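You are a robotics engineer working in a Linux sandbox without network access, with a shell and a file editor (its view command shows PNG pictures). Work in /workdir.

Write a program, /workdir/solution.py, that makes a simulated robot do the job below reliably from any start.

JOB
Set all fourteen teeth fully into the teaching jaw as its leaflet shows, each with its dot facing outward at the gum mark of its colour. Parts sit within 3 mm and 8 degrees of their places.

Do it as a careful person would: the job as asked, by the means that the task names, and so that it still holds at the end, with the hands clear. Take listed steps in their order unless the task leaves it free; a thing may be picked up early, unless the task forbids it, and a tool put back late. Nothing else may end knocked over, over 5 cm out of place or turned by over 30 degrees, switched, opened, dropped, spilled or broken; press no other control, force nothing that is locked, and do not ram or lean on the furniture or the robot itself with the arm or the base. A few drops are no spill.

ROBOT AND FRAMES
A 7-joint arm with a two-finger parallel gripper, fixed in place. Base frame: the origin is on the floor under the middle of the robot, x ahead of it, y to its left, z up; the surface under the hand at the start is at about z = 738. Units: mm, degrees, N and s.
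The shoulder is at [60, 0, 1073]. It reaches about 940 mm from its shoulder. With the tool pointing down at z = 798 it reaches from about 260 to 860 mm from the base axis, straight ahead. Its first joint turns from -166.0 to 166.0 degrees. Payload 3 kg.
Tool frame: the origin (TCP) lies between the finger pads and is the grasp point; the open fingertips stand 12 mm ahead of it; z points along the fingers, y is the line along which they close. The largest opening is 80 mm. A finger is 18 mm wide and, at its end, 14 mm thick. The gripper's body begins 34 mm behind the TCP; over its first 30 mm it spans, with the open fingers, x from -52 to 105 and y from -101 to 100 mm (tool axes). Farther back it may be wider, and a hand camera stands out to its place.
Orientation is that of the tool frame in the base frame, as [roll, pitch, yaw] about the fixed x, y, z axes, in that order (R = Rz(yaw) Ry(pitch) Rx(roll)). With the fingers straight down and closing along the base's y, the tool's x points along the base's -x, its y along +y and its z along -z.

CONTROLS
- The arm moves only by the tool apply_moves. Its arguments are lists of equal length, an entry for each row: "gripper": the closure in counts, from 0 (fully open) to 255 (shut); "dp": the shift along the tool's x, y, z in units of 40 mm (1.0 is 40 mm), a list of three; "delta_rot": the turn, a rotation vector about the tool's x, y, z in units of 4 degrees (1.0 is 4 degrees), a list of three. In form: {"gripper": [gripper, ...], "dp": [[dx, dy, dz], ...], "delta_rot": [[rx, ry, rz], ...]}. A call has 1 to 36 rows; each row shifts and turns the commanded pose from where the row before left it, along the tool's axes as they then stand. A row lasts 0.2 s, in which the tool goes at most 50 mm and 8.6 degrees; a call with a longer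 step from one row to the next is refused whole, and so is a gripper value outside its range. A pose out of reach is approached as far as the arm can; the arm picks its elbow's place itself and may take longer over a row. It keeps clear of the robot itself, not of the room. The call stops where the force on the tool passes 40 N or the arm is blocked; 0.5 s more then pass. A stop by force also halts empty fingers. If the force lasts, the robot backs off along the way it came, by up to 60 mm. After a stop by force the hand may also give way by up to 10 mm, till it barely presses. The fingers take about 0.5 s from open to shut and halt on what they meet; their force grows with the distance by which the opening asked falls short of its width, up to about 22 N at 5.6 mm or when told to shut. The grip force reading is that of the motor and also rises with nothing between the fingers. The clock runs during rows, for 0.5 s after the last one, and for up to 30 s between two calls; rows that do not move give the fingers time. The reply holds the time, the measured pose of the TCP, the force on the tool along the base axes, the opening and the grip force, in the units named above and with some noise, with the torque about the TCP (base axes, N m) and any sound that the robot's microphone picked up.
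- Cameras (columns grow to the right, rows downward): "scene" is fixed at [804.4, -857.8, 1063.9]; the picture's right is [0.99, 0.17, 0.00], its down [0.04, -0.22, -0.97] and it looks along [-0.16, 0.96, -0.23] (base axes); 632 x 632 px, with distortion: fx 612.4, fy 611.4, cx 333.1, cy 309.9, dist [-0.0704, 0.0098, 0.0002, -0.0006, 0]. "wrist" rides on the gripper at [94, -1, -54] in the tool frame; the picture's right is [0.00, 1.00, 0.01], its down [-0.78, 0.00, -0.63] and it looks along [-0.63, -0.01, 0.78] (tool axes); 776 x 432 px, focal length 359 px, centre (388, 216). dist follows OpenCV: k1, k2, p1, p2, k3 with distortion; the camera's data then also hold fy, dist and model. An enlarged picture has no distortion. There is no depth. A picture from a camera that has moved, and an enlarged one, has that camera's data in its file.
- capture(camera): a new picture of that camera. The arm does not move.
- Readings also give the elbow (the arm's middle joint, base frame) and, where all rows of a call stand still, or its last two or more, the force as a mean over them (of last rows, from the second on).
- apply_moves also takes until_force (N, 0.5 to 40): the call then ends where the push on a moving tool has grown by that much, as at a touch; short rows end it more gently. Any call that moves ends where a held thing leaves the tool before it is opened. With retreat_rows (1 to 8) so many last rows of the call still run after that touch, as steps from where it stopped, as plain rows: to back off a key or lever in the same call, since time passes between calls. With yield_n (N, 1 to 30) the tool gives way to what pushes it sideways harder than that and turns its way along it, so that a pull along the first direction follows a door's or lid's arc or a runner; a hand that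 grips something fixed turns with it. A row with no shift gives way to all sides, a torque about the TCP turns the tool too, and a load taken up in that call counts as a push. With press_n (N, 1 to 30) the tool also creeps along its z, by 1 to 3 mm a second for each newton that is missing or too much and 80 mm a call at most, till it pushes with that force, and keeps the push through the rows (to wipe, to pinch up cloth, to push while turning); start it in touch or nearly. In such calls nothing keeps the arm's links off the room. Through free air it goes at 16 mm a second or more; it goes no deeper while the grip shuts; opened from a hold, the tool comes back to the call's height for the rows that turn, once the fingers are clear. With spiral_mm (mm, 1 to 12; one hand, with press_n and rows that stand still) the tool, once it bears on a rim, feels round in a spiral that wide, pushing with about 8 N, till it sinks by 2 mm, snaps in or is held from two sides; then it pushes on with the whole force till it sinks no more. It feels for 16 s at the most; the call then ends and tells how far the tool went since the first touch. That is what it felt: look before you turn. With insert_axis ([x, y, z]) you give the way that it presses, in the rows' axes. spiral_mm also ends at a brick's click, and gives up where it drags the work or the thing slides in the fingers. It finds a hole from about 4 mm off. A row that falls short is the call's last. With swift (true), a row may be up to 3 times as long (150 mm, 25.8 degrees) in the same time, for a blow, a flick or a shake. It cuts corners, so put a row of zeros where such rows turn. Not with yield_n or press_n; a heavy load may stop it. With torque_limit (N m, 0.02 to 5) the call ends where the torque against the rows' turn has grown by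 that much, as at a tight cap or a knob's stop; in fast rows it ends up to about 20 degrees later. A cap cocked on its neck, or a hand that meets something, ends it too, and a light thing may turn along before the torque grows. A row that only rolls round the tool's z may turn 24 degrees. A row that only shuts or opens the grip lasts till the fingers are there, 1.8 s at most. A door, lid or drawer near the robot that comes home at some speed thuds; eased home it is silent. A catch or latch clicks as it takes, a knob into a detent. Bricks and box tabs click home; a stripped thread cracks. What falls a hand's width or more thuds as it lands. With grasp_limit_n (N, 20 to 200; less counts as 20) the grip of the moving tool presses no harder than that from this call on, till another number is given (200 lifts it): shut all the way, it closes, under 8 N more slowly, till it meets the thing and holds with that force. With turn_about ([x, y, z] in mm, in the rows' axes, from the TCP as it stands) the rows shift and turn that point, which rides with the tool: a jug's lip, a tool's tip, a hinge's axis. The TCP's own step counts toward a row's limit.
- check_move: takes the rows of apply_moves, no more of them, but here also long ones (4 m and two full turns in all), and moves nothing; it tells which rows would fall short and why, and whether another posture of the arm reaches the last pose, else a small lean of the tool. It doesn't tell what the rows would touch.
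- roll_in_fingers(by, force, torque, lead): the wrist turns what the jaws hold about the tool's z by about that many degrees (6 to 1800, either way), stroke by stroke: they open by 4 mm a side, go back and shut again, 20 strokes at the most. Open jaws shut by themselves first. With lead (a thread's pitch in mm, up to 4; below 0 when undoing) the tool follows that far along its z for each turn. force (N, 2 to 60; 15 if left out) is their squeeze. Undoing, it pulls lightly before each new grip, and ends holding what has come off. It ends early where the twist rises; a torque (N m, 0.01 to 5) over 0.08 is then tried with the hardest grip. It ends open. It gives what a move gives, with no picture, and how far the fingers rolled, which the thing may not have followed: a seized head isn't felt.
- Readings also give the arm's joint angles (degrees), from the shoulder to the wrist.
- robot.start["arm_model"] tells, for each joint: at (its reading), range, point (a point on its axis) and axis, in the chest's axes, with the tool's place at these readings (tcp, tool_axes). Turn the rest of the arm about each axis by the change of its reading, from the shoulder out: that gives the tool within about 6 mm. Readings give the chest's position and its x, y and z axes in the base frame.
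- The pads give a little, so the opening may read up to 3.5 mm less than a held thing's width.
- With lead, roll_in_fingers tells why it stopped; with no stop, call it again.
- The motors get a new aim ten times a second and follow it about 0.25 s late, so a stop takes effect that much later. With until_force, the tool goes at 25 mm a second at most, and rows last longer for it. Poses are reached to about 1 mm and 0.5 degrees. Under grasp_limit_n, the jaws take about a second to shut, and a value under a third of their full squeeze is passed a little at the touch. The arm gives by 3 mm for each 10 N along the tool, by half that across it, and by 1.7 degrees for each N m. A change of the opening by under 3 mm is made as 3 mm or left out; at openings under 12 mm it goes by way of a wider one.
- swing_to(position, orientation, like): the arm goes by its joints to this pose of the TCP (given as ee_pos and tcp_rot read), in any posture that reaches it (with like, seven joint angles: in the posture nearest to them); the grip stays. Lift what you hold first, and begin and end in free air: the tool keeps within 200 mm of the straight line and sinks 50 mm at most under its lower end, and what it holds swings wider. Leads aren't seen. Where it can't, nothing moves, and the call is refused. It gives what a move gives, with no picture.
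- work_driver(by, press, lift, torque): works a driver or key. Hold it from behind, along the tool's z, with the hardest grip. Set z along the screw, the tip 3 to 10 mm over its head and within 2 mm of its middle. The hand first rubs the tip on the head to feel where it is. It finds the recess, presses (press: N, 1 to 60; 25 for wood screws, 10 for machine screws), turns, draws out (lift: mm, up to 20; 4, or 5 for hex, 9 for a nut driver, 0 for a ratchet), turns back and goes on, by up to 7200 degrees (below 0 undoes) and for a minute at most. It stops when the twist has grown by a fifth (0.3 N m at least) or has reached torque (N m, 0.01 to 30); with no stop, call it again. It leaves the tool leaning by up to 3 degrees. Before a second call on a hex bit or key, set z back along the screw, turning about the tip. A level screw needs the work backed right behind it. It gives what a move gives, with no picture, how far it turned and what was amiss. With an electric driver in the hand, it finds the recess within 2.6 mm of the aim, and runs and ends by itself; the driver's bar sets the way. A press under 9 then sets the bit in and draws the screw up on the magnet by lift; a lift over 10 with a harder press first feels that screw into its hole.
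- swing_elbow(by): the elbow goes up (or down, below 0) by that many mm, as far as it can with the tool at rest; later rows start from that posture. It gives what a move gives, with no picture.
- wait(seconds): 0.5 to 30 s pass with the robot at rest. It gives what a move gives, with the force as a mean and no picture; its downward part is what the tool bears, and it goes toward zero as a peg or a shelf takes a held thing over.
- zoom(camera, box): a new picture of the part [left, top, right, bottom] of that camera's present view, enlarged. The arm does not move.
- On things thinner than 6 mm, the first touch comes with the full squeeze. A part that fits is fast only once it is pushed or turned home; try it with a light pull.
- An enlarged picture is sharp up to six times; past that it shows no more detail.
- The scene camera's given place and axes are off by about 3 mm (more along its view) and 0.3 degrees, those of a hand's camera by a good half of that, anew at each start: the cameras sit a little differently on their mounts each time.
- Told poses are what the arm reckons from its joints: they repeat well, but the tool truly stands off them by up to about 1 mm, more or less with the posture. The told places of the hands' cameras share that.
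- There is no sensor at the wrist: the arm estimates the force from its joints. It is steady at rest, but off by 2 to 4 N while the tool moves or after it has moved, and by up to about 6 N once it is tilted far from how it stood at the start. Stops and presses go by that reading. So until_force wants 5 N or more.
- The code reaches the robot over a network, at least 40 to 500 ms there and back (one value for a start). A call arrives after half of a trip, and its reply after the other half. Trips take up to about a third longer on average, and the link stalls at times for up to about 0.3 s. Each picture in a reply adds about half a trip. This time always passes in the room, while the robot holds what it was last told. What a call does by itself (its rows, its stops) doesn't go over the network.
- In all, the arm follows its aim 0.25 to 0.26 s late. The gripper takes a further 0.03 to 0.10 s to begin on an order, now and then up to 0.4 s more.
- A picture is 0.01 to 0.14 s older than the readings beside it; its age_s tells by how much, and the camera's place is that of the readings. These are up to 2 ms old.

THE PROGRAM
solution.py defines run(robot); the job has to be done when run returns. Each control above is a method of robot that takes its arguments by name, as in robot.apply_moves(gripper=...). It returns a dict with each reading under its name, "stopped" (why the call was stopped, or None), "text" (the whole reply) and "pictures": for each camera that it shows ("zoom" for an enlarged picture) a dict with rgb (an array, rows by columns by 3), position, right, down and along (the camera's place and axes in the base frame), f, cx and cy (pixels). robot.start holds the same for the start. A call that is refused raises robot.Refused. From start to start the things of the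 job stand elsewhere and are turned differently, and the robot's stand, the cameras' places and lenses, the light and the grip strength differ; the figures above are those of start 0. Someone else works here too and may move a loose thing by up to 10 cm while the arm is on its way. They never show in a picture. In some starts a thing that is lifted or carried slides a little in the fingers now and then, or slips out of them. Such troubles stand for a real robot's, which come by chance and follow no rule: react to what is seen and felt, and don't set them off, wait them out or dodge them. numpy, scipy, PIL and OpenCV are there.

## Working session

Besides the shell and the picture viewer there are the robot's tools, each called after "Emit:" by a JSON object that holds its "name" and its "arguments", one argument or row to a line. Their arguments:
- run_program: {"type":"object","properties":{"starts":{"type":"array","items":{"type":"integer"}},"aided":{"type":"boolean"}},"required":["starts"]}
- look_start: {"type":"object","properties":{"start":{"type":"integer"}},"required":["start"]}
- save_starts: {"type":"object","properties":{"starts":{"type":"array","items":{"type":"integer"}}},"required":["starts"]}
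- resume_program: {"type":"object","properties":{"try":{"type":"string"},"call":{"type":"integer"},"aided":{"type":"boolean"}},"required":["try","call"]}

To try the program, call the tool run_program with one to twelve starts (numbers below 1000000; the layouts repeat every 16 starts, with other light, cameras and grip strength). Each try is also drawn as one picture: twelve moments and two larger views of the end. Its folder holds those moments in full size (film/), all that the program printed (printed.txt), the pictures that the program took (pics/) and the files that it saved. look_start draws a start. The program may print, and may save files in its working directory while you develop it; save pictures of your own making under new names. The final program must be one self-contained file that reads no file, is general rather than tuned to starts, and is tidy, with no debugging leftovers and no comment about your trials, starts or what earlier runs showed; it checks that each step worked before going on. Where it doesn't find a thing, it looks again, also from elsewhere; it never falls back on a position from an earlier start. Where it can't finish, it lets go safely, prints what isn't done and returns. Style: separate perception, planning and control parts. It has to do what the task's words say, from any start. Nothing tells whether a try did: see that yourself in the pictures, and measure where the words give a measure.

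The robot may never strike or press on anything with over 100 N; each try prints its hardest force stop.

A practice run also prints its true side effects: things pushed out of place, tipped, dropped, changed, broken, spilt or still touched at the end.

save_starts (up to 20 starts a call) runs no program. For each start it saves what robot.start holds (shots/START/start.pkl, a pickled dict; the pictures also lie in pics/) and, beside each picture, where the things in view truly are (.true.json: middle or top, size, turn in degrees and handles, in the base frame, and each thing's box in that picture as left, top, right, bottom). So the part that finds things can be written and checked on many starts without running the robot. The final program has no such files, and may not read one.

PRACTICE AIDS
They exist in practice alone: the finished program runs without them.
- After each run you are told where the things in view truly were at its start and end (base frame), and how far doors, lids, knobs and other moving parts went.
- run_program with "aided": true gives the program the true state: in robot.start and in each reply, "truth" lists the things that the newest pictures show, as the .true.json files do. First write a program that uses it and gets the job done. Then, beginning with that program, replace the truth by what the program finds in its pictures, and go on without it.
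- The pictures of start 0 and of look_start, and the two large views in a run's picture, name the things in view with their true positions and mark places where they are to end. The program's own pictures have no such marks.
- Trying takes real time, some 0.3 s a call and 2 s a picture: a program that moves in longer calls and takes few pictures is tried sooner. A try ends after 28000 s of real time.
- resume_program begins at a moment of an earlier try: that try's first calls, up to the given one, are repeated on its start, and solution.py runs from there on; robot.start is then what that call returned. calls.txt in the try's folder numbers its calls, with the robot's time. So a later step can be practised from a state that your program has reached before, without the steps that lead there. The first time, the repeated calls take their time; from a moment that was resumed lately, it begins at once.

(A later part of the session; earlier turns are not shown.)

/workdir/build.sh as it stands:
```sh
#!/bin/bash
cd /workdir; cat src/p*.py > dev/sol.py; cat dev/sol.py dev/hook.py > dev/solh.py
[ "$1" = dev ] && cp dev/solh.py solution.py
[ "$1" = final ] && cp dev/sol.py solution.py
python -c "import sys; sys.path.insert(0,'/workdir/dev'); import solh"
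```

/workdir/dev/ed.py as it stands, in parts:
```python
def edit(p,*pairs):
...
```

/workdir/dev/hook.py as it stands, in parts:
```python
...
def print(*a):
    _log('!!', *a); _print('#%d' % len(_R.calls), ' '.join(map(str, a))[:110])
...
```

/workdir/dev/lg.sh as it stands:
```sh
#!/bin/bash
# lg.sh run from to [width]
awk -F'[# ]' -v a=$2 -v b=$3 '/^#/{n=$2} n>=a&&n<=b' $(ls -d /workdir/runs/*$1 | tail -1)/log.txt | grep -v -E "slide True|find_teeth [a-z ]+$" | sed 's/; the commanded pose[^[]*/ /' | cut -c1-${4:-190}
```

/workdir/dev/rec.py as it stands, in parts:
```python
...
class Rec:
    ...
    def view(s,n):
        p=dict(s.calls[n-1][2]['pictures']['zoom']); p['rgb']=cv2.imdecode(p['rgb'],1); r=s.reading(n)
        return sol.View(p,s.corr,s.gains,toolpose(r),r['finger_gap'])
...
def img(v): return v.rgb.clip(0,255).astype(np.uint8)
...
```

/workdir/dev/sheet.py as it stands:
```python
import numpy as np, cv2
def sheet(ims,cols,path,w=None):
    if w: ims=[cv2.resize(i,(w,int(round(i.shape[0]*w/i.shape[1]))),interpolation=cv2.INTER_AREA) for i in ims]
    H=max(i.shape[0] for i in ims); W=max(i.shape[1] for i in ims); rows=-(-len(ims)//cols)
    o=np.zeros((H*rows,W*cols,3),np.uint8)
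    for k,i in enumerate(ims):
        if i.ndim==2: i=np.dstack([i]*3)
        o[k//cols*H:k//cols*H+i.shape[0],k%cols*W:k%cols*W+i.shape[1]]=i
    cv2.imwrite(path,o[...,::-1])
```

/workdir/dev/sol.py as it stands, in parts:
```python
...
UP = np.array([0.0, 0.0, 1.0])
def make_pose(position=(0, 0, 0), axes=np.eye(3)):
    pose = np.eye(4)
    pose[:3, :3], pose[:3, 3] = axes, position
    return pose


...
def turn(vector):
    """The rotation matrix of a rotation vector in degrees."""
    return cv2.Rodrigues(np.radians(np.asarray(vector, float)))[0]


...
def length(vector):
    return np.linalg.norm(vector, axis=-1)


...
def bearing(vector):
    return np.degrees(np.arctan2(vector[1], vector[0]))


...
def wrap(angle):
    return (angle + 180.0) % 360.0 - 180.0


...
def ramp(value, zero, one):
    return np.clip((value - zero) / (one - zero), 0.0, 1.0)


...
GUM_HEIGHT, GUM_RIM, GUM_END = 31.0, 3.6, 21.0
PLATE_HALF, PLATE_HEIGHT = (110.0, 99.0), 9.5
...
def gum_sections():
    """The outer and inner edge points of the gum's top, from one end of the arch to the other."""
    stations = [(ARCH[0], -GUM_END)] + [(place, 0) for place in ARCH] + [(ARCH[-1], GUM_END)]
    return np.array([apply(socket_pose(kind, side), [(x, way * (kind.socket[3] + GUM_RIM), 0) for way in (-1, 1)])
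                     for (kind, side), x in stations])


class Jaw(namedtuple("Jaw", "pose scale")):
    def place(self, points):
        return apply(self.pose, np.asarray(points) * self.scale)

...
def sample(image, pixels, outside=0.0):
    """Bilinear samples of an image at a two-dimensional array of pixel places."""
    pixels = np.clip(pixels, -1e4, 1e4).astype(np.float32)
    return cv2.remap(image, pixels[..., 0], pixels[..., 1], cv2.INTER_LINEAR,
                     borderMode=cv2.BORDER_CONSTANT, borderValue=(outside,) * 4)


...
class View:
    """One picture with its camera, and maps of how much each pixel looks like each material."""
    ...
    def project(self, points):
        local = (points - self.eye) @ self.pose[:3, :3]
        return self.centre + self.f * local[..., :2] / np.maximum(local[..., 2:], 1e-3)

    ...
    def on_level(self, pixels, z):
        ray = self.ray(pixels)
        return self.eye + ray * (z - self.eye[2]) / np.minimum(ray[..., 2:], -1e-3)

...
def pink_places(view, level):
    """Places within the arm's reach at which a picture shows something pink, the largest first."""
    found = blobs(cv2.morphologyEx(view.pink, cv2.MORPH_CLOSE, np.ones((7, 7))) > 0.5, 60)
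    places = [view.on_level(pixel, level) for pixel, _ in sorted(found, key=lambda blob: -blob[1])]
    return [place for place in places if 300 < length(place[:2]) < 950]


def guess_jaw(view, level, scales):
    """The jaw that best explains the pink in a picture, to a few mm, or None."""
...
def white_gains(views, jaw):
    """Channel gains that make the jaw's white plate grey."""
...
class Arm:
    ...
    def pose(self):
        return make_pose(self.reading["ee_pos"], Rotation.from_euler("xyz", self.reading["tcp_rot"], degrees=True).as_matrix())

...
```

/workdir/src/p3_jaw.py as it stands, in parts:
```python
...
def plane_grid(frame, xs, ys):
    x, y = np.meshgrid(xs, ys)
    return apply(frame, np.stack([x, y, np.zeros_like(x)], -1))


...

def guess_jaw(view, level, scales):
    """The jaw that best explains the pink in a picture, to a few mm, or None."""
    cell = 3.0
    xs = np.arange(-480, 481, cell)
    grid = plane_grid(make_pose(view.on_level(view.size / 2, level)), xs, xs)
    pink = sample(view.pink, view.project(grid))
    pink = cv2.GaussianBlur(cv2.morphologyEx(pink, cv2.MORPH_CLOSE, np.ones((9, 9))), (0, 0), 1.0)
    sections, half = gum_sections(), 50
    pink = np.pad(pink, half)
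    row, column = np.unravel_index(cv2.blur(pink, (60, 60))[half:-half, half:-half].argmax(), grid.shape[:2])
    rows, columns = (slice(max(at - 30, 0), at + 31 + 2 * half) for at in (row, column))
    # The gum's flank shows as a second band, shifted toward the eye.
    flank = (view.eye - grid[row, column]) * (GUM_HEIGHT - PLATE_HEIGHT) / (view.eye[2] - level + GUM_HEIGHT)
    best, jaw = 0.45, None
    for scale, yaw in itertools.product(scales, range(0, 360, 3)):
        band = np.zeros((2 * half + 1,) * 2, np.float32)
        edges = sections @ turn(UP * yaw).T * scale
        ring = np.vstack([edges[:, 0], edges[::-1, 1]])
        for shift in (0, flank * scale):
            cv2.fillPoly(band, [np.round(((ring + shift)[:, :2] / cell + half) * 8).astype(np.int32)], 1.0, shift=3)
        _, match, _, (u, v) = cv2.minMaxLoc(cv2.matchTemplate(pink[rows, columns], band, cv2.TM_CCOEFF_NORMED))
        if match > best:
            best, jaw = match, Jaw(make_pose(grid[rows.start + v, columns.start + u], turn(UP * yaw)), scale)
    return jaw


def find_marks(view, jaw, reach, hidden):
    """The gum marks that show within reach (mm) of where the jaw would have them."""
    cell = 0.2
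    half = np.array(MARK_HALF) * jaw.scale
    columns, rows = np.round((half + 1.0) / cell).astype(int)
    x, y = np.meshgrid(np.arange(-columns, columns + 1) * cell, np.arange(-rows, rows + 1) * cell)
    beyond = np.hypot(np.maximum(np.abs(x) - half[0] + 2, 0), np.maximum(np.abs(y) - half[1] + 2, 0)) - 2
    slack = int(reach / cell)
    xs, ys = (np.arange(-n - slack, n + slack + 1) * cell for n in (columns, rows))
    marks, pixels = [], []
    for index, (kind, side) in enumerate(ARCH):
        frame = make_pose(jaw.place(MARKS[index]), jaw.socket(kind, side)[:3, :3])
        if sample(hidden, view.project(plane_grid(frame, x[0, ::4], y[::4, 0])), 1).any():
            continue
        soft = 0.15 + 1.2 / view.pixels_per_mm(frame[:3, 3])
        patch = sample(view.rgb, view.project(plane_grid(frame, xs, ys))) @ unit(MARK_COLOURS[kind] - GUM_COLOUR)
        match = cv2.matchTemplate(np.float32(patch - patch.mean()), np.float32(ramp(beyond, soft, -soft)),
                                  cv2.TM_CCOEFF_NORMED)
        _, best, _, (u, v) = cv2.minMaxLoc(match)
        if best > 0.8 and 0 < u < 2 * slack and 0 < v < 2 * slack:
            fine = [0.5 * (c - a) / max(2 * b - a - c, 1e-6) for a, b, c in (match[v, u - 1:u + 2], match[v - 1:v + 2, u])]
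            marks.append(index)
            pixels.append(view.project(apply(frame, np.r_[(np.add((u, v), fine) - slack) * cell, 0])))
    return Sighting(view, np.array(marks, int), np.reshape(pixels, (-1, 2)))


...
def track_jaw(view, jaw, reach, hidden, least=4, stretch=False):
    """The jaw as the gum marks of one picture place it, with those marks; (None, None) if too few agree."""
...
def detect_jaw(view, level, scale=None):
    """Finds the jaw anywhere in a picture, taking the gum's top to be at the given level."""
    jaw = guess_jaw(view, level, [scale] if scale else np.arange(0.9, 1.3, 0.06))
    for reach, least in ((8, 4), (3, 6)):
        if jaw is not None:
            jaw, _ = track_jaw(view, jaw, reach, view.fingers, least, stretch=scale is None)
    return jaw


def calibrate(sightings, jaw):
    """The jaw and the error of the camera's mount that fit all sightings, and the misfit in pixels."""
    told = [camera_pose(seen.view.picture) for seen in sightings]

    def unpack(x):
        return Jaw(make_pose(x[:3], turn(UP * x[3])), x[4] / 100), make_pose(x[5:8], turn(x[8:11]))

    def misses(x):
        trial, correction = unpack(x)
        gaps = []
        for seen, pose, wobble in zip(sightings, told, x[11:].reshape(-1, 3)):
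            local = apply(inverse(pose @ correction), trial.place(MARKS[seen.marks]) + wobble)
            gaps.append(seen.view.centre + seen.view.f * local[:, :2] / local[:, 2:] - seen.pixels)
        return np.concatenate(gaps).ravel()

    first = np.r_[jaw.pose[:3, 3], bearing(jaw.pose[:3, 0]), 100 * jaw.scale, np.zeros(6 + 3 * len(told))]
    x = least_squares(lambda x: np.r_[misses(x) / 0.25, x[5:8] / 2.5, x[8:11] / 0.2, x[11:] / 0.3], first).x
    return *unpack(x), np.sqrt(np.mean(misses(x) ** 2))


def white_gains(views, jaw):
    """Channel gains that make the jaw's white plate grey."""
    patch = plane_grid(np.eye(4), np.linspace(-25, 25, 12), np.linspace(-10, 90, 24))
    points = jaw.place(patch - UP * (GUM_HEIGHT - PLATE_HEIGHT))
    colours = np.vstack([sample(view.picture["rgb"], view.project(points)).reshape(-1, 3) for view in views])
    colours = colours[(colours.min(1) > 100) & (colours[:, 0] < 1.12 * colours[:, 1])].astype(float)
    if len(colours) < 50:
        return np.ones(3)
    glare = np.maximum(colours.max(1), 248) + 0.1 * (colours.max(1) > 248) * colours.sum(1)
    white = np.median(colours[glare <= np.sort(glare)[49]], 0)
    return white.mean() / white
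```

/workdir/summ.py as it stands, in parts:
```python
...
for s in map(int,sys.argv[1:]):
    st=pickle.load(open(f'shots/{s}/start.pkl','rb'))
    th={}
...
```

View /workdir/pics/a.png

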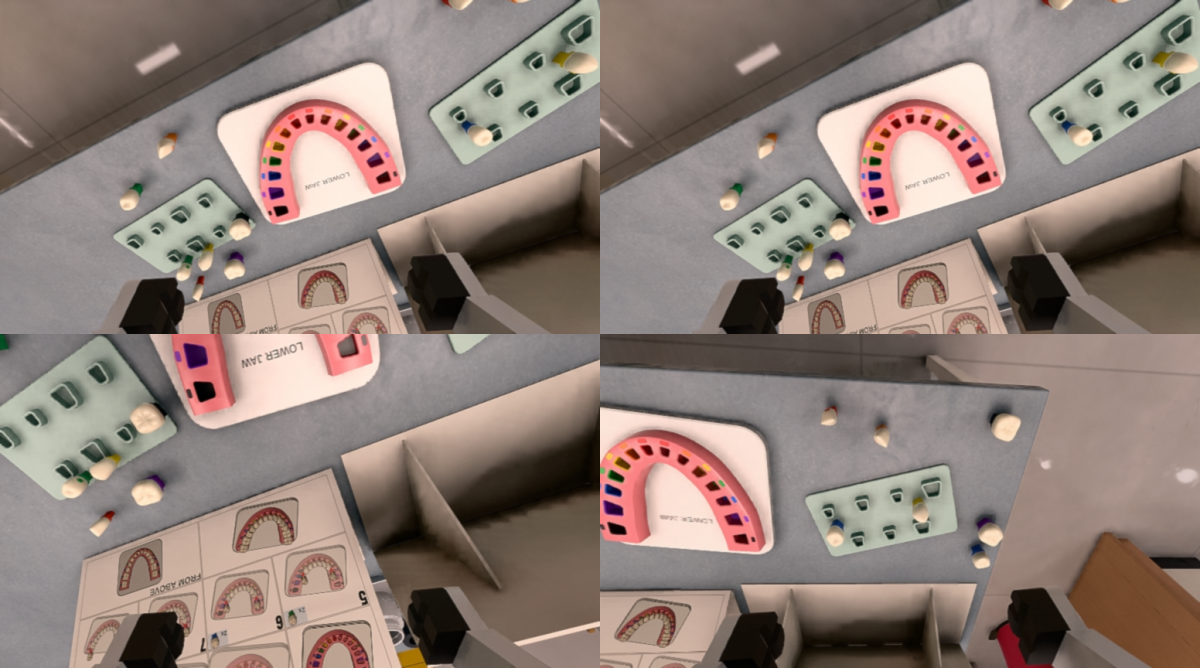

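```bash
cd /workdir && export OMP_NUM_THREADS=1; grep -h white_gains runs/01*/log.txt; cat src/p5*; python - <<'E'
import sys; sys.path.insert(0,'dev')
from rec import *
r=Rec('011_start17'); v=r.view(4)
print(v.picture['rgb'][220,430], v.picture['rgb'][380,380], v.picture['rgb'][340,100], v.picture['rgb'][140,420])
j=sol.guess_jaw(v,769,np.arange(.9,1.3,.06)); print(j)
sheet([img(v),np.dstack([v.pink*255]*3).astype(np.uint8)],2,'pics/a.png',600)
E
```

```text
#3 white_gains [1.02 0.98 1.00]
#3 white_gains [0.96 0.97 1.08]
#3 white_gains [0.99 0.98 1.03]
#3 white_gains [1.02 0.99 1.00]
#3 white_gains [1.00 0.99 1.01]
#3 white_gains [1.08 0.98 0.95]
#3 white_gains [0.97 0.98 1.05]
#3 white_gains [0.99 0.99 1.01]
#3 white_gains [0.97 1.02 1.01]
#5 white_gains [1.01 0.98 1.02]
#3 white_gains [0.99 0.99 1.03]
#3 white_gains [1.04 0.95 1.01]
#3 white_gains [0.99 1.03 0.97]
#3 white_gains [0.99 0.96 1.05]
#3 white_gains [1.05 1.00 0.96]
# =============================================================================================
# Perception: the table, the leaflet stands behind the work, and the racks
# =============================================================================================

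MAP_CELL = 2.0
RACK_HALF = (100.5, 58.0)
RACK_CUPS = np.array([(x, -30.0, 0) for x in (-75, -25, 25, 75)] + [(x, 30.0, 0) for x in (-50, 0, 50)])
RACK_CUP_HALF = 13.5

Rack = namedtuple("Rack", "pose overturned")


def chroma(rgb):
    return np.log((rgb[..., ::2] + 5) / (rgb[..., 1:2] + 5))


def mosaic(views, images, grid):
    """The mean of per-view images over the points of a grid; nearer views count more."""
    total, weights = 0.0, 1e-9
    for view, image in zip(views, images):
        pixels = view.project(grid)
        weight = (sample(view.fingers, pixels, 1) == 0) * (view.depth(grid) > 50) * (400 / length(grid - view.eye)) ** 3
        total = total + np.atleast_3d(sample(image, pixels)) * weight[..., None]
        weights = weights + weight[..., None]
    return np.float32(total / weights)


def surfaces(views, jaw):
    """For each view, three maps: bare table, cream card and mint-green rack."""
    xs = np.arange(-330, 331, 6.0)
    around = plane_grid(make_pose([*jaw.pose[:2, 3], jaw.table]), xs, xs)
    samples = [sample(view.rgb * (1 - view.fingers[..., None]), view.project(around)).reshape(-1, 3) for view in views]
    samples = [colours[colours.min(1) > 35] for colours in samples]
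    colours = np.vstack(samples)
    cool = colours[chroma(colours)[:, 0] < -0.03]
    tint = np.median(chroma(cool[cool[:, 1] <= np.percentile(cool[:, 1], 70)]), 0)
    maps = []
    for view, colours in zip(views, samples):
        alike = colours[length(chroma(colours) - tint) < 0.07]
        smooth = cv2.GaussianBlur(view.rgb, (0, 0), 1.0)
        shade, hue = smooth[..., 1] / np.median((alike if len(alike) > 50 else cool)[:, 1]), chroma(smooth)
        rack = (shade > 1.35) & (hue[..., 0] < -0.07) & (hue[..., 1] < 0.06)
        bare = (length(hue - tint) < np.clip(0.6 * length(tint), 0.06, 0.1)) & (shade > 0.35) & (shade < 1.7) & ~rack
        card = (shade > 1.05) & (np.abs(hue[..., 0] - 0.03) < 0.08) & (np.abs(hue[..., 1] + 0.05) < 0.14) & ~bare
        maps.append(np.dstack([bare, card, rack]).astype(np.float32))
    return maps


def table_frame(views, maps, jaw):
    """The table's long edges are the direction along which its outline is sharpest."""
    origin, xs = np.r_[jaw.pose[:2, 3], jaw.table], np.arange(-520, 521, 4.0)
    grid = plane_grid(make_pose(origin), xs, xs)
    points = (grid - origin)[(mosaic(views, maps, grid)[..., 0] > 0.5) & (length(grid - origin) < 520)]
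    points = points + np.random.default_rng(0).uniform(-2, 2, points.shape)

    def sharpness(angle):
        profile = np.histogram(points @ towards(angle), np.arange(-520, 521, 4))[0].astype(float)
        return np.sum(ndimage.gaussian_filter1d(profile, 1.5, order=1) ** 2)

    return make_pose(origin, turn(UP * (max(bearing(origin) + np.arange(-50, 51), key=sharpness) - 90)))


class Table:
    """The work strip. Its frame lies under the jaw, with x along the table and y toward the stands."""

    def __init__(self, views, jaw):
        self.z, self.scale = jaw.table, jaw.scale
        maps = surfaces(views, jaw)
        self.frame = table_frame(views, maps, jaw)
        self.xs, self.ys = np.arange(-640, 641, MAP_CELL), np.arange(-340, 341, MAP_CELL)
        self.grid = plane_grid(self.frame, self.xs, self.ys)
        bare, card, _ = cv2.split(mosaic(views, maps, self.grid))
        on_plate = (np.abs(apply(inverse(jaw.pose), self.grid)[..., :2]) < np.multiply(PLATE_HALF, jaw.scale) + 4).all(-1)
        self.feet = self._find_feet(bare, card * ~on_plate)
        self.top = self._find_top((bare > 0.5) & (self.ys[:, None] < self.feet))
        self.racks = self._find_racks(views, maps)
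        self.to_edge = ndimage.distance_transform_edt(self.top) * MAP_CELL

    def _find_feet(self, bare, card):
        """For each x, the y at which the bare table gives way to the card of a stand."""
        _, pieces, stats, _ = cv2.connectedComponentsWithStats(np.uint8(card > 0.25))
        card = card * (stats[:, cv2.CC_STAT_WIDTH] * MAP_CELL > 150)[pieces]
        bare, card = (ndimage.uniform_filter(a, (4, 9)) for a in (bare, card))
        beyond = np.roll(ndimage.uniform_filter1d(card, 20, axis=0), -12, 0)
        onset = (np.roll(card, -3, 0) - np.roll(card, 3, 0)) * (0.15 + np.roll(bare, 5, 0)) * beyond
        onset[self.ys < 60] = 0
        found = onset.max(0) > 0.15
        if found.sum() < 60:
            return np.full(len(self.xs), self.ys[-1])
        feet = ndimage.median_filter(self.ys[onset.argmax(0)][found], 51, mode="mirror") - 3.0
        return ndimage.minimum_filter1d(np.interp(self.xs, self.xs[found], feet), 15)

    def _find_top(self, bare):
        """The table's top: the hull of the bare parts, continued under the stands."""
        pieces, count = ndimage.label(ndimage.binary_opening(bare, np.ones((7, 7))))
        sizes = ndimage.sum(bare, pieces, np.arange(count + 1)) * (np.arange(count + 1) > 0)
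        rows, columns = np.nonzero((sizes > 0.1 * sizes.max())[pieces])
        widths = np.bincount(rows, minlength=len(self.ys))
        front = np.argmax(widths > 0.45 * widths.max())
        depths = np.bincount(columns[rows >= front], minlength=len(self.xs))
        left, right = np.nonzero(depths > 25)[0][[0, -1]]
        top = np.zeros(bare.shape, bool)
        top[front:, max(left, 1):min(right, len(self.xs) - 1)] = True
        return top

    def _find_racks(self, views, maps):
        mint = mosaic(views, maps, self.grid + UP * RACK_PLATE * self.scale)[..., 2]
        filled = cv2.morphologyEx(np.float32((mint > 0.5) & self.top), cv2.MORPH_CLOSE, np.ones((21, 21)))
        half = int(62 * self.scale)
        rectangle = corners((-RACK_HALF[0], -RACK_HALF[1], 0), (*RACK_HALF, 0)) * self.scale / MAP_CELL
        racks = []
        for _ in range(2):
            best, pose = 0.5, None
            for yaw in range(0, 180, 2):
                template = np.zeros((2 * half + 1,) * 2, np.float32)
                fill_hull(template, (rectangle @ turn(UP * yaw).T)[:, :2] + half, 1.0)
                _, match, _, (u, v) = cv2.minMaxLoc(cv2.matchTemplate(filled, template / template.sum(), cv2.TM_CCORR))
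                if match > best:
                    best, pose = match, make_pose(self.grid[v + half, u + half], self.frame[:3, :3] @ turn(UP * yaw))
            if pose is None:
                break
            local = apply(inverse(pose), self.grid) / self.scale
            filled[(np.abs(local[..., :2]) < np.add(RACK_HALF, 8)).all(-1)] = 0
            # The cups show as dark spots on the plate; an overturned rack shows none.
            plain = [np.mean([mint[length(local - way * cup) < 11].mean() for cup in RACK_CUPS]) for way in (1, -1)]
            racks.append(Rack(pose @ make_pose(axes=turn(UP * 180 * np.argmin(plain))), min(plain) > 0.8))
        return racks

    def local(self, points):
        return apply(inverse(self.frame), points)

    def edge_distance(self, points):
        """How far points lie inside the table's edges."""
        cells = np.round((self.local(points)[..., :2] - (self.xs[0], self.ys[0])) / MAP_CELL).astype(int)
        return self.to_edge[np.clip(cells[..., 1], 0, len(self.ys) - 1), np.clip(cells[..., 0], 0, len(self.xs) - 1)]

    def stand_distance(self, points):
        """How far points lie from the room that a stand fills, whichever way round it faces."""
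        x, y, z = np.moveaxis(self.local(points), -1, 0)
        before = np.interp(x, self.xs, self.feet) - y
        slopes = np.minimum(0.87 * (before + 0.577 * np.maximum(z - 5, 0)), 0.95 * (before + 10 + 0.32 * z))
        overhang = np.maximum(0.87 * (before + 198 - 0.577 * z), before + 33)
        return np.maximum(np.minimum(slopes, overhang), z - 287)

    def in_sight(self, eye, point):
        return self.stand_distance(np.linspace(point, eye, 12)[3:]).min() > 0

    def in_strip(self, point):
        return self.edge_distance(point) > 0 and self.stand_distance(np.r_[point[:2], self.z]) > -50

    def middle_line(self, x):
        front = self.ys[self.top.any(1).argmax()]
        return apply(self.frame, (x, 0.56 * front + 0.44 * np.median(self.feet), 0))


[255 238 225] [211 183 166] [156 150 149] [255 153 144]
Jaw(pose=array([[  0.7,  -0.7,   0. , 833.4],
       [  0.7,   0.7,   0. , 535.8],
       [  0. ,   0. ,   1. , 769. ],
       [  0. ,   0. ,   0. ,   1. ]]), scale=np.float64(1.2599999999999998))
```

View /workdir/pics/a.png

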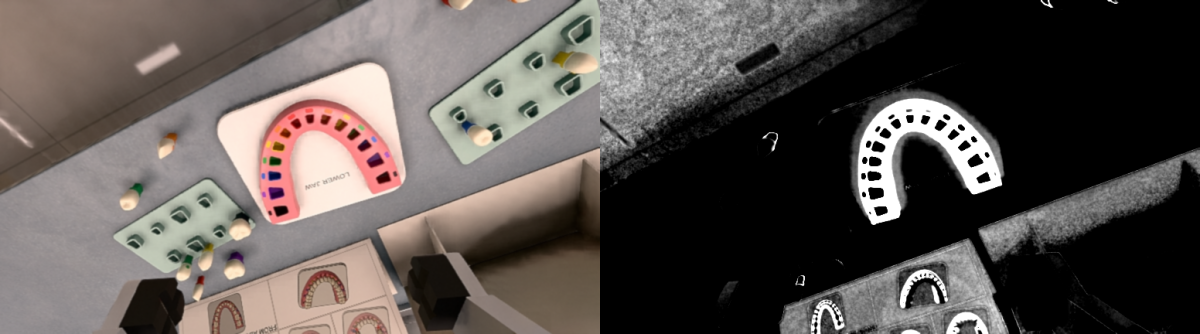

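Emit:
{"name": "save_starts", "arguments": {
  "starts": [1000,1001,1002,1003,1004,1005,1006,1007,1008,1009,1010,1011,1012,1013,1014,1015,1016,1017,1018,1019]
}}

```text
shots/1000: start.pkl, pics/000_scene.true.json, pics/000_wrist.true.json
shots/1001: start.pkl, pics/000_scene.true.json, pics/000_wrist.true.json
shots/1002: start.pkl, pics/000_scene.true.json, pics/000_wrist.true.json
shots/1003: start.pkl, pics/000_scene.true.json, pics/000_wrist.true.json
shots/1004: start.pkl, pics/000_scene.true.json, pics/000_wrist.true.json
shots/1005: start.pkl, pics/000_scene.true.json, pics/000_wrist.true.json
shots/1006: start.pkl, pics/000_scene.true.json, pics/000_wrist.true.json
shots/1007: start.pkl, pics/000_scene.true.json, pics/000_wrist.true.json
shots/1008: start.pkl, pics/000_scene.true.json, pics/000_wrist.true.json
shots/1009: start.pkl, pics/000_scene.true.json, pics/000_wrist.true.json
shots/1010: start.pkl, pics/000_scene.true.json, pics/000_wrist.true.json
shots/1011: start.pkl, pics/000_scene.true.json, pics/000_wrist.true.json
shots/1012: start.pkl, pics/000_scene.true.json, pics/000_wrist.true.json
shots/1013: start.pkl, pics/000_scene.true.json, pics/000_wrist.true.json
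shots/1014: start.pkl, pics/000_scene.true.json, pics/000_wrist.true.json
shots/1015: start.pkl, pics/000_scene.true.json, pics/000_wrist.true.json
shots/1016: start.pkl, pics/000_scene.true.json, pics/000_wrist.true.json
shots/1017: start.pkl, pics/000_scene.true.json, pics/000_wrist.true.json
shots/1018: start.pkl, pics/000_scene.true.json, pics/000_wrist.true.json
shots/1019: start.pkl, pics/000_scene.true.json, pics/000_wrist.true.json
```

Emit:
{"name": "save_starts", "arguments": {
  "starts": [1020,1021,1022,1023,1024,1025,1026,1027,1028,1029,1030,1031,1032,1033,1034,1035,1036,1037,1038,1039]
}}

```text
shots/1020: start.pkl, pics/000_scene.true.json, pics/000_wrist.true.json
shots/1021: start.pkl, pics/000_scene.true.json, pics/000_wrist.true.json
shots/1022: start.pkl, pics/000_scene.true.json, pics/000_wrist.true.json
shots/1023: start.pkl, pics/000_scene.true.json, pics/000_wrist.true.json
shots/1024: start.pkl, pics/000_scene.true.json, pics/000_wrist.true.json
shots/1025: start.pkl, pics/000_scene.true.json, pics/000_wrist.true.json
shots/1026: start.pkl, pics/000_scene.true.json, pics/000_wrist.true.json
shots/1027: start.pkl, pics/000_scene.true.json, pics/000_wrist.true.json
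shots/1028: start.pkl, pics/000_scene.true.json, pics/000_wrist.true.json
shots/1029: start.pkl, pics/000_scene.true.json, pics/000_wrist.true.json
shots/1030: start.pkl, pics/000_scene.true.json, pics/000_wrist.true.json
shots/1031: start.pkl, pics/000_scene.true.json, pics/000_wrist.true.json
shots/1032: start.pkl, pics/000_scene.true.json, pics/000_wrist.true.json
shots/1033: start.pkl, pics/000_scene.true.json, pics/000_wrist.true.json
shots/1034: start.pkl, pics/000_scene.true.json, pics/000_wrist.true.json
shots/1035: start.pkl, pics/000_scene.true.json, pics/000_wrist.true.json
shots/1036: start.pkl, pics/000_scene.true.json, pics/000_wrist.true.json
shots/1037: start.pkl, pics/000_scene.true.json, pics/000_wrist.true.json
shots/1038: start.pkl, pics/000_scene.true.json, pics/000_wrist.true.json
shots/1039: start.pkl, pics/000_scene.true.json, pics/000_wrist.true.json
```

Emit:
{"name": "save_starts", "arguments": {
  "starts": [1040,1041,1042,1043,1044,1045,1046,1047,1048,1049,1050,1051,1052,1053,1054,1055,1056,1057,1058,17]
}}

```text
shots/1040: start.pkl, pics/000_scene.true.json, pics/000_wrist.true.json
shots/1041: start.pkl, pics/000_scene.true.json, pics/000_wrist.true.json
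shots/1042: start.pkl, pics/000_scene.true.json, pics/000_wrist.true.json
shots/1043: start.pkl, pics/000_scene.true.json, pics/000_wrist.true.json
shots/1044: start.pkl, pics/000_scene.true.json, pics/000_wrist.true.json
shots/1045: start.pkl, pics/000_scene.true.json, pics/000_wrist.true.json
shots/1046: start.pkl, pics/000_scene.true.json, pics/000_wrist.true.json
shots/1047: start.pkl, pics/000_scene.true.json, pics/000_wrist.true.json
shots/1048: start.pkl, pics/000_scene.true.json, pics/000_wrist.true.json
shots/1049: start.pkl, pics/000_scene.true.json, pics/000_wrist.true.json
shots/1050: start.pkl, pics/000_scene.true.json, pics/000_wrist.true.json
shots/1051: start.pkl, pics/000_scene.true.json, pics/000_wrist.true.json
shots/1052: start.pkl, pics/000_scene.true.json, pics/000_wrist.true.json
shots/1053: start.pkl, pics/000_scene.true.json, pics/000_wrist.true.json
shots/1054: start.pkl, pics/000_scene.true.json, pics/000_wrist.true.json
shots/1055: start.pkl, pics/000_scene.true.json, pics/000_wrist.true.json
shots/1056: start.pkl, pics/000_scene.true.json, pics/000_wrist.true.json
shots/1057: start.pkl, pics/000_scene.true.json, pics/000_wrist.true.json
shots/1058: start.pkl, pics/000_scene.true.json, pics/000_wrist.true.json
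shots/17: start.pkl, pics/000_scene.true.json, pics/000_wrist.true.json
```

```bash
cd /workdir && export OMP_NUM_THREADS=1
python - <<'E'
import sys; sys.path.insert(0,'dev')
from rec import *
ims=[]
for s in list(range(1000,1059))+[17]:
    st=pickle.load(open(f'shots/{s}/start.pkl','rb')); im=st['pictures']['wrist']['rgb'].copy()
    cv2.putText(im,str(s),(10,70),0,2.5,(255,255,0),5); ims.append(im)
sheet(ims,8,'pics/a.png',200)
E
```

```text
(no output)
```

View /workdir/pics/a.png

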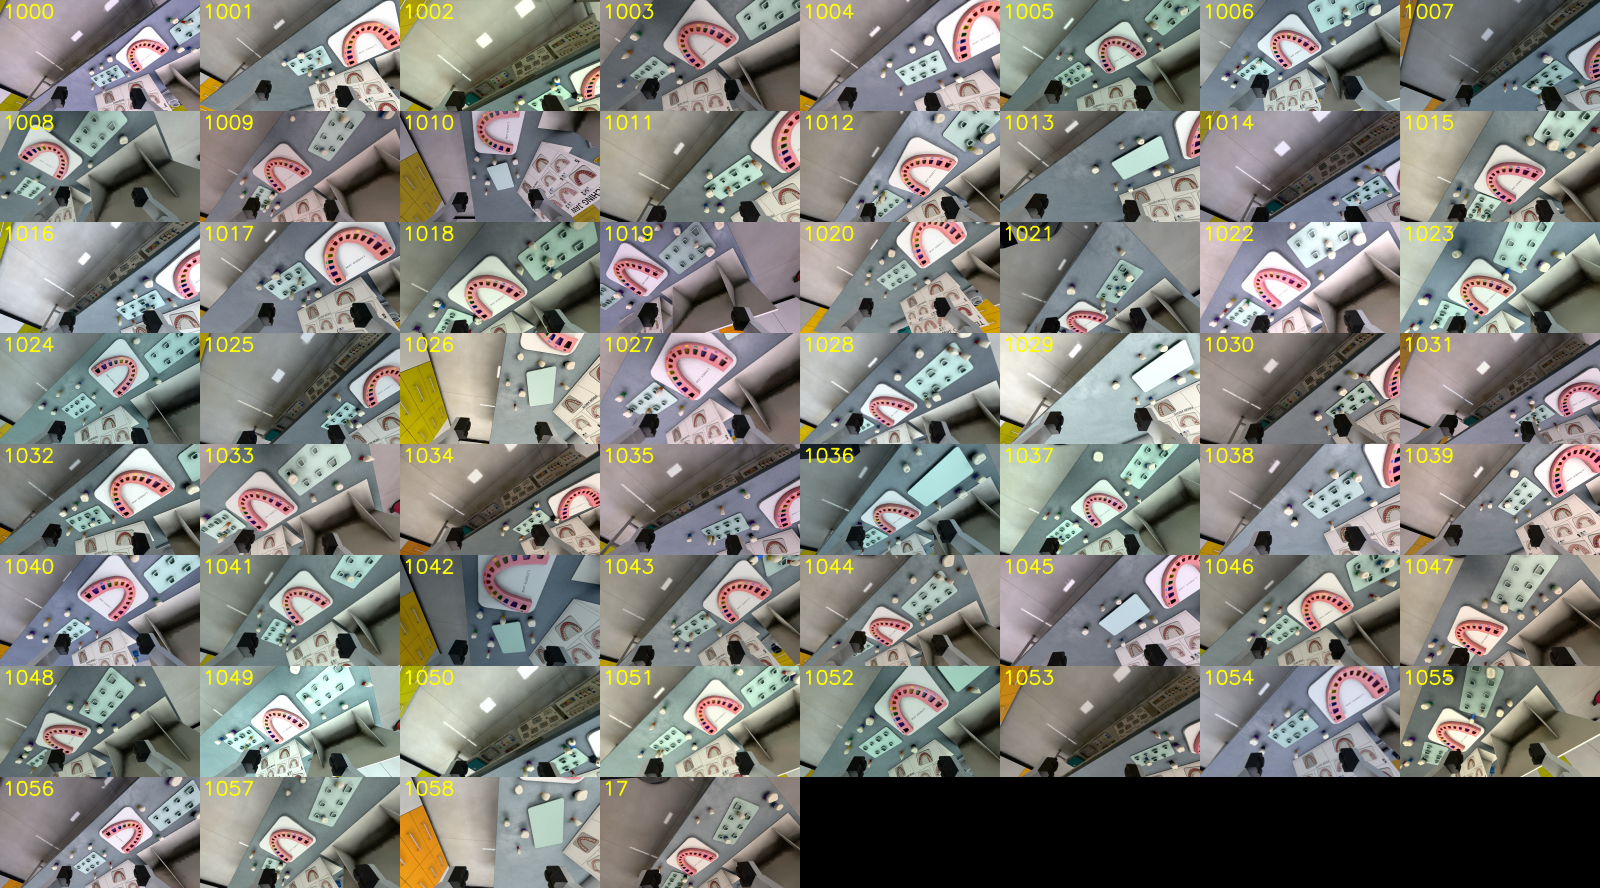

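```bash
cd /workdir && export OMP_NUM_THREADS=1; cat dev/ed.py; python - <<'E'
import sys; sys.path.insert(0,'dev')
from ed import edit
edit('p3',('def guess_jaw(view, level, scales):','def find_marks'),'''def guess_jaws(view, level, scales):
    """Yields jaws that explain the largest patches of pink in a picture, each to a few mm."""
    cell, half = 3.0, 50
    xs = np.arange(-480, 481, cell)
    grid = plane_grid(make_pose(view.on_level(view.size / 2, level)), xs, xs)
    pink = sample(view.pink, view.project(grid))
    pink = cv2.GaussianBlur(cv2.morphologyEx(pink, cv2.MORPH_CLOSE, np.ones((9, 9))), (0, 0), 1.0)
    density, pink = cv2.blur(pink, (60, 60), borderType=cv2.BORDER_CONSTANT), np.pad(pink, half)
    sections = gum_sections()
    for _ in range(4):
        row, column = np.unravel_index(density.argmax(), density.shape)
        density[length(grid - grid[row, column]) < 150] = 0
        rows, columns = (slice(max(at - 30, 0), at + 31 + 2 * half) for at in (row, column))
        # The gum's flank shows as a second band, shifted toward the eye.
        flank = (view.eye - grid[row, column]) * (GUM_HEIGHT - PLATE_HEIGHT) / (view.eye[2] - level + GUM_HEIGHT)
        best, jaw = 0.45, None
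        for scale, yaw in itertools.product(scales, range(0, 360, 3)):
            band = np.zeros((2 * half + 1,) * 2, np.float32)
            edges = sections @ turn(UP * yaw).T * scale
            ring = np.vstack([edges[:, 0], edges[::-1, 1]])
            for shift in (0, flank * scale):
                cv2.fillPoly(band, [np.round(((ring + shift)[:, :2] / cell + half) * 8).astype(np.int32)], 1.0, shift=3)
            _, match, _, (u, v) = cv2.minMaxLoc(cv2.matchTemplate(pink[rows, columns], band, cv2.TM_CCOEFF_NORMED))
            if match > best:
                best, jaw = match, Jaw(make_pose(grid[rows.start + v, columns.start + u], turn(UP * yaw)), scale)
        if jaw:
            yield jaw


''',('    jaw = guess_jaw(view, level','def calibrate'),'''    for jaw in guess_jaws(view, level, [scale] if scale else np.arange(0.9, 1.3, 0.06)):
        for reach, least in ((8, 4), (3, 6)):
            jaw = jaw and track_jaw(view, jaw, reach, view.fingers, least, stretch=scale is None)[0]
        if jaw:
            return jaw
    return None


''')
s=open('src/p3_jaw.py').read()
s=s[:s.index('def white_gains')]+'''def greying_gains(colours):
    """Channel gains that make the paler half of some colours grey, going by those with the least glare."""
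    colours = colours[colours.min(1) > 60].astype(float)
    if len(colours) < 100:
        return np.ones(3)
    spread = np.ptp(colours, axis=1) / colours.max(1) + (colours.max(1) > 248)
    white = np.median(colours[spread <= np.median(spread)], 0)
    return white.mean() / white


def roughly_balanced(view):
    """A view with the colour cast of its brightest parts taken out."""
    colours = view.picture["rgb"][::4, ::4].reshape(-1, 3)
    colours = colours[colours.max(1) <= 248]
    gains = greying_gains(colours[colours.min(1) >= np.percentile(colours.min(1), 85)])
    return View(view.picture, gains=gains, tool=view.tool, gap=view.gap)


def plate_colours(views, jaw):
    patch = plane_grid(np.eye(4), np.linspace(-25, 25, 12), np.linspace(-10, 90, 24))
    points = jaw.place(patch - UP * (GUM_HEIGHT - PLATE_HEIGHT))
    return np.vstack([sample(view.picture["rgb"], view.project(points)).reshape(-1, 3) for view in views])


'''+s[s.index('def white_gains'):]
open('src/p3_jaw.py','w').write(s)
E
./build.sh; python - <<'E'
import sys,json,time; sys.path.insert(0,'dev')
from rec import *
np.set_printoptions(precision=2)
for d in sorted(glob.glob('runs/01[01]*')):
    r=Rec(d[5:]); v=r.view(r.pics[0]); v.gains=np.ones(3); v2=r.view(r.pics[1]); b=sol.roughly_balanced(v)
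    j=sol.detect_jaw(b,769)
    c1=sol.plate_colours([v],j); c2=sol.plate_colours([v2],j); c2=c2[c2.min(1)>0]
    print(d[5:],b.gains,r.gains,np.median(c1,0),np.median(c2,0),np.median(v2.picture['rgb'].reshape(-1,3),0), '%.0f'%sol.wrap(sol.bearing(j.pose[:3,3])-sol.bearing(r.start['ee_pos'])))
E
```

```text
def edit(p,*pairs):
    p=__import__('glob').glob('/workdir/src/'+p+'*')[0] if '/' not in p else p
    s=open(p).read()
    for a,b in zip(pairs[::2],pairs[1::2]):
        if isinstance(a,tuple):
            assert s.count(a[0])==1,(p,a[0],s.count(a[0])); i=s.index(a[0]); j=s.index(a[1],i+1) if a[1] else len(s); s=s[:i]+b+s[j:]
        else:
            assert s.count(a)==1,(p,a,s.count(a)); s=s.replace(a,b)
    open(p,'w').write(s)
010_start0 [1.01 0.98 1.01] [1.02 0.98 1.  ] [203. 212. 206.] [213.5 225.  218.5] [207. 213. 208.] -30
010_start10 [0.96 0.96 1.09] [0.96 0.97 1.08] [220. 218. 195.] [209. 207. 184.] [206. 200. 177.] 1
010_start13 [0.99 0.98 1.03] [0.99 0.98 1.03] [215. 218. 206.] [203. 206. 194.] [196. 189. 178.] -19
010_start15 [1.   0.99 1.01] [1.02 0.99 1.  ] [246. 252. 250.] [236. 243. 241.] [227. 232. 231.] 47
010_start2 [0.98 0.99 1.04] [1.   0.99 1.01] [254. 254. 254.] [247. 250. 244.] [237. 210. 206.] 23
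010_start7 [1.05 0.98 0.98] [1.08 0.98 0.95] [223. 243. 251.] [199. 218. 226.] [190. 166. 174.] 42
011_start16 [0.98 0.97 1.05] [0.97 0.98 1.05] [236. 235. 219.] [239. 238. 222.] [226. 223. 208.] 12
011_start17 [0.99 0.96 1.05] [1. 1. 1.] [255. 237. 224.] [254.  227.5 215. ] [145. 135. 133.] -26
011_start19 [1.   0.99 1.01] [0.99 0.99 1.01] [239. 239. 235.] [229. 230. 226.] [227. 222. 218.] 52
011_start21 [0.97 1.02 1.01] [0.97 1.02 1.01] [211. 200. 203.] [217. 206. 207.] [207. 192. 195.] 22
011_start22 [1.02 0.98 1.01] [1.01 0.98 1.02] [225. 234. 225.] [196. 204. 196.] [191. 196. 189.] -34
011_start24 [0.98 0.99 1.03] [0.99 0.99 1.03] [244. 243. 233.] [177.  177.5 168. ] [165. 161. 153.] 24
011_start25 [1.01 0.95 1.04] [1.04 0.95 1.01] [254. 255. 255.] [229. 248. 234.] [227. 223. 210.] 28
011_start27 [0.99 1.03 0.98] [0.99 1.03 0.97] [242. 231. 245.] [212. 204. 216.] [204. 195. 207.] 19
011_start28 [0.99 0.96 1.05] [0.99 0.96 1.05] [216. 222. 202.] [199. 206. 187.] [191. 190. 172.] 35
011_start30 [1.03 1.   0.97] [1.05 1.   0.96] [254. 255. 255.] [230. 243. 255.] [220. 224. 245.] -2
```

```bash
cd /workdir && export OMP_NUM_THREADS=1; python - <<'E'
import sys; sys.path.insert(0,'dev')
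from ed import edit
edit('p3',('def greying_gains',None),'''def white_gains(views, jaw):
    """Channel gains that make the jaw's white plate grey. Where it glares, the fringes of its lettering serve."""
    patch = plane_grid(np.eye(4), np.arange(-25, 25, 0.5), np.arange(-10, 90, 0.5))
    points = jaw.place(patch - UP * (GUM_HEIGHT - PLATE_HEIGHT))
    colours = np.vstack([sample(view.picture["rgb"], view.project(points)).reshape(-1, 3) for view in views])
    colours = colours[(colours.min(1) > 80) & (colours.max(1) < 246)].astype(float)
    if len(colours) < 50:
        return np.ones(3)
    white = np.median(colours / colours.mean(1, keepdims=True), 0)
    return white.mean() / white


''')
edit('p2','ramp(saturation, 0.14, 0.22)','ramp(saturation, 0.14, 0.3)')
edit('p3','np.ones((7, 7))) > 0.5, 60)','np.ones((7, 7))) > 0.4, 60)')
E
grep -n "\.pink" src/*; ./build.sh; cat > dev/t_det.py <<'E'
import sys,json,time; sys.path.insert(0,'dev')
from rec import *
np.set_printoptions(precision=2)
rng=np.random.default_rng(0)
for d in sorted(glob.glob('runs/01[01]*')):
    r=Rec(d[5:]); v=r.view(r.pics[0]); v.gains=np.ones(3); v2=r.view(r.pics[1])
    j=sol.detect_jaw(v,769); g=sol.white_gains([v,v2],j); ok=''
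    for cast in [(1.12,.98,.9),(.88,1.06,1.06),(1.06,.9,1.06),(.95,1.1,.95),(.92,.96,1.13),(1.05,1.05,.87)]:
        for e in (.6,1.25):
            p=dict(v.picture); p['rgb']=np.clip(p['rgb']*g*cast*e,0,255).astype(np.uint8)
            k=sol.detect_jaw(sol.View(p,tool=v.tool),769); ok+='.' if k and sol.length(k.pose[:3,3]-j.pose[:3,3])<3 else 'X'
    print(d[5:],g,r.gains,ok)
o=''
for s in list(range(1000,1059))+[17]:
    st=pickle.load(open(f'shots/{s}/start.pkl','rb')); t=[t for t in json.load(open(f'shots/{s}/pics/000_scene.true.json')) if t['name']=='teaching jaw']
    pl=sol.pink_places(sol.View(st['pictures']['scene']),769)
    o+=' %d:%s'%(s,','.join('%.0f'%sol.length(p[:2]-t[0]['centre'][:2]) for p in pl[:2]) if t else '?')
print(o)
E
python dev/t_det.py
```

```text
src/p3_jaw.py:19:    found = blobs(cv2.morphologyEx(view.pink, cv2.MORPH_CLOSE, np.ones((7, 7))) > 0.4, 60)
src/p3_jaw.py:29:    pink = sample(view.pink, view.project(grid))
010_start0 [1.02 0.98 1.  ] [1.02 0.98 1.  ] ............
010_start10 [0.96 0.97 1.08] [0.96 0.97 1.08] XXXXXXXXXXXX
010_start13 [0.99 0.98 1.03] [0.99 0.98 1.03] ............
010_start15 [1.02 0.99 1.  ] [1.02 0.99 1.  ] XXXXXXXXXXXX
010_start2 [0.99 0.99 1.01] [1.   0.99 1.01] ............
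010_start7 [1.08 0.98 0.95] [1.08 0.98 0.95] XXXXXXXXXXXX
011_start16 [0.97 0.98 1.05] [0.97 0.98 1.05] ............
011_start17 [0.91 1.02 1.09] [1. 1. 1.] ............
011_start19 [1.   0.99 1.01] [0.99 0.99 1.01] ............
011_start21 [0.97 1.02 1.01] [0.97 1.02 1.01] XXXXXXXXXXXX
011_start22 [1.01 0.98 1.01] [1.01 0.98 1.02] ............
011_start24 [0.98 0.98 1.03] [0.99 0.99 1.03] XXXXXXXXXXXX
011_start25 [1.03 0.97 1.  ] [1.04 0.95 1.01] XXXXXXXXXXXX
011_start27 [0.99 1.03 0.98] [0.99 1.03 0.97] ............
011_start28 [0.99 0.96 1.05] [0.99 0.96 1.05] XXXXXXXXXXXX
011_start30 [1.04 1.   0.96] [1.05 1.   0.96] XXXXXXXXXXXXTraceback (most recent call last):
  File "/workdir/dev/t_det.py", line 15, in <module>
    st=pickle.load(open(f'shots/{s}/start.pkl','rb')); t=[t for t in json.load(open(f'shots/{s}/pics/000_scene.true.json')) if t['name']=='teaching jaw']
                                                                                                                               ~^^^^^^^^
TypeError: string indices must be integers, not 'str'
```

```bash
cd /workdir && export OMP_NUM_THREADS=1; head -c 300 shots/17/pics/000_scene.true.json; sed -i 's/j.pose\[:3,3\])<3/j.pose[:3,3])<10/; s/true.json'"'"')) if/true.json'"'"'))["things"] if/' dev/t_det.py; python dev/t_det.py
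```

```text
{"time_s": 0.0, "things": [{"name": "teaching jaw", "centre": [550.0, 336.0, 754.0], "size": [227.0, 204.0, 33.0], "yaw": -45.0, "tilt": 0, "foot_top_z": [738.0, 771.0], "box": [270, 359, 394, 425]}, {"name": "small incisor tooth", "centre": [320.0, 380.0, 761.0], "size": [15.0, 17.0, 46.0], "yaw": 010_start0 [1.02 0.98 1.  ] [1.02 0.98 1.  ] ............
010_start10 [0.96 0.97 1.08] [0.96 0.97 1.08] ............
010_start13 [0.99 0.98 1.03] [0.99 0.98 1.03] ............
010_start15 [1.02 0.99 1.  ] [1.02 0.99 1.  ] ............
010_start2 [0.99 0.99 1.01] [1.   0.99 1.01] ............
010_start7 [1.08 0.98 0.95] [1.08 0.98 0.95] ..X.........
011_start16 [0.97 0.98 1.05] [0.97 0.98 1.05] ............
011_start17 [0.91 1.02 1.09] [1. 1. 1.] ............
011_start19 [1.   0.99 1.01] [0.99 0.99 1.01] ............
011_start21 [0.97 1.02 1.01] [0.97 1.02 1.01] ............
011_start22 [1.01 0.98 1.01] [1.01 0.98 1.02] ............
011_start24 [0.98 0.98 1.03] [0.99 0.99 1.03] ............
011_start25 [1.03 0.97 1.  ] [1.04 0.95 1.01] ............
011_start27 [0.99 1.03 0.98] [0.99 1.03 0.97] ............
011_start28 [0.99 0.96 1.05] [0.99 0.96 1.05] ............
011_start30 [1.04 1.   0.96] [1.05 1.   0.96] ........X...
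 1000:14,382 1001:34,230 1002:6,261 1003:17,393 1004:71,252 1005:36,316 1006:42,394 1007:42,251 1008:44,299 1009:47,248 1010:10,275 1011:39,412 1012:9,366 1013:7,302 1014:44,229 1015:60,240 1016:18,384 1017:44,354 1018:8,260 1019:8,392 1020:61,417 1021:33,258 1022:41,395 1023:33,381 1024:676,27 1025:40,677 1026:17,386 1027:38,412 1028:9,386 1029:16,313 1030:39,239 1031:65,232 1032:38,316 1033:44,347 1034:17,237 1035:15,374 1036:73,419 1037:32,259 1038:44,253 1039:27,385 1040:40,305 1041:37,244 1042:8,674 1043:42,415 1044:9,378 1045:16,307 1046:57,230 1047:58,237 1048:19,390 1049:48,353 1050:25,310 1051:7,380 1052:40,422 1053:40,270 1054:34,400 1055:53,376 1056:27,292 1057:35,245 1058:18,403 17:36,251
```

```bash
cd /workdir && dev/lg.sh 011_start19 295 312 190| grep -v find_teeth; echo; dev/lg.sh 011_start25 425 560 170 | grep -v "find_teeth\|locate\|swing_to"; echo;  dev/lg.sh 011_start21 340 352 170| grep -v find_teeth
```

```text
#299 locate n2 s1.39 c0.79 p+0.39 lead 0.13 [313.2 399.3 743.1] t83 y-118 ERR[0.2 0.3 0.1] t84 y-11
#301 _plan large premolar h21 phi75 pitch+0 w28.0 open+14 -> [749 5] tilt85 toolpitch-3
#303 still_there True [-0.0 0.0] s1.46 c0.80 p+0.45 [313.2 399.3 743.1] t83 y-118 ERR[0.2 0.3 0.1] t84 y-11
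#308 apply_moves {} stopped: stopped in row 23: the held thing left the tool [646.7 71.5 852.1] F [-0.7 0.5 -0.3] gap 0.0 {'stopped in row 23': 'the held thing left the tool; the commanded p
!! Setback: a large premolar has slipped out of the fingers.
#312 swing_to {'position': [389.6, 276.2, 912.0], 'orientation': [-179.8, 0.0, -132.6], 'like': [57.25589258924073, -3.997082526064018, -17.571428571428573, 150.355342692241, -2.451854906927

#432 _plan small molar h28 phi90 pitch+0 w31.5 open+14 -> 1 tilt0 toolpitch+0
#434 still_there True [0.1 0.3] s1.48 c0.86 p+0.43 [411.2 368.5 766.5] t0 y144 ERR[0.2 0.5 -0.5] t0 y-0
#439 apply_moves {} stopped: stopped in row 5: the held thing left the tool [427.3 358.6 859.1] F [0.1 -2.1 -1.7] gap 0.0 {'stopped in row 5': 'the held thing left the to
!! Setback: a small molar has slipped out of the fingers.
#466 _plan small molar h28 phi90 pitch+0 w31.5 open+14 -> -1 tilt0 toolpitch-0
#468 still_there True [-0.4 -0.4] s1.60 c0.92 p+0.51 [745.3 141.1 760.2] t0 y-135 ERR[0.3 0.1 -0.8] t0 y+2
#474 fit_held s1.17 c0.61 p+0.29 foot[-0.1 0.4 -0.2] mid[-0.0 0.2 -0.2] rot[-0.4 -0.1 0.1] gap 29.8 [543.2 343.6 840.7] t0 y-131 ERR[0.2 0.6 -0.3] t0 y+2
#475 jaw_in [0.43 0.24 0.00]
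#481 fit_seated s1.57 c0.91 p+0.48 foot[0.0 0.2 -0.6] mid[0.0 -0.1 -0.6] rot[0.9 0.0 -0.5] [543.1 342.8 779.3] t1 y-132 ERR[0.1 0.8 -0.7] t0 y+1
#489 _plan small molar NONE
!! Setback: there is no way to take the small molar.
#510 _plan small molar NONE
!! Setback: there is no way to take the small molar.
#533 _plan small molar h31 phi33 pitch-35 w34.7 open+27 -> [747 -150] tilt85 toolpitch-17
#535 still_there True [1.5 1.5] s0.95 c0.72 p-0.00 [462.2 350.3 753.0] t70 y138 ERR[-0.8 -1.7 -1.0] t85 y-175
#540 apply_moves {} stopped: stopped in row 18: the held thing left the tool [628.6 46.3 857.5] F [1.7 -2.5 -0.6] gap 0.0 {'stopped in row 18': 'the held thing left the t
!! Setback: a small molar has slipped out of the fingers.

#341 locate n2 s1.74 c0.88 p+0.53 lead 0.37 [365.3 697.8 769.9] t0 y-13 ERR[0.3 -0.2 0.9] t0 y+0
#343 _plan small premolar h28 phi15 pitch-5 w20.0 open+14 -> [666 190] tilt0 toolpitch-5
#345 still_there True [0.3 0.2] s1.67 c0.88 p+0.46 [365.3 697.8 769.9] t0 y-13 ERR[0.3 -0.2 0.9] t0 y+0
#350 apply_moves {} stopped: stopped in row 4: the held thing left the tool [388.6 658.5 818.5] F [-0.5 -2.0 0.8] gap 0.0 {'stopped in row 4': 'the held thing left the to
!! Setback: a small premolar has slipped out of the fingers.
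```

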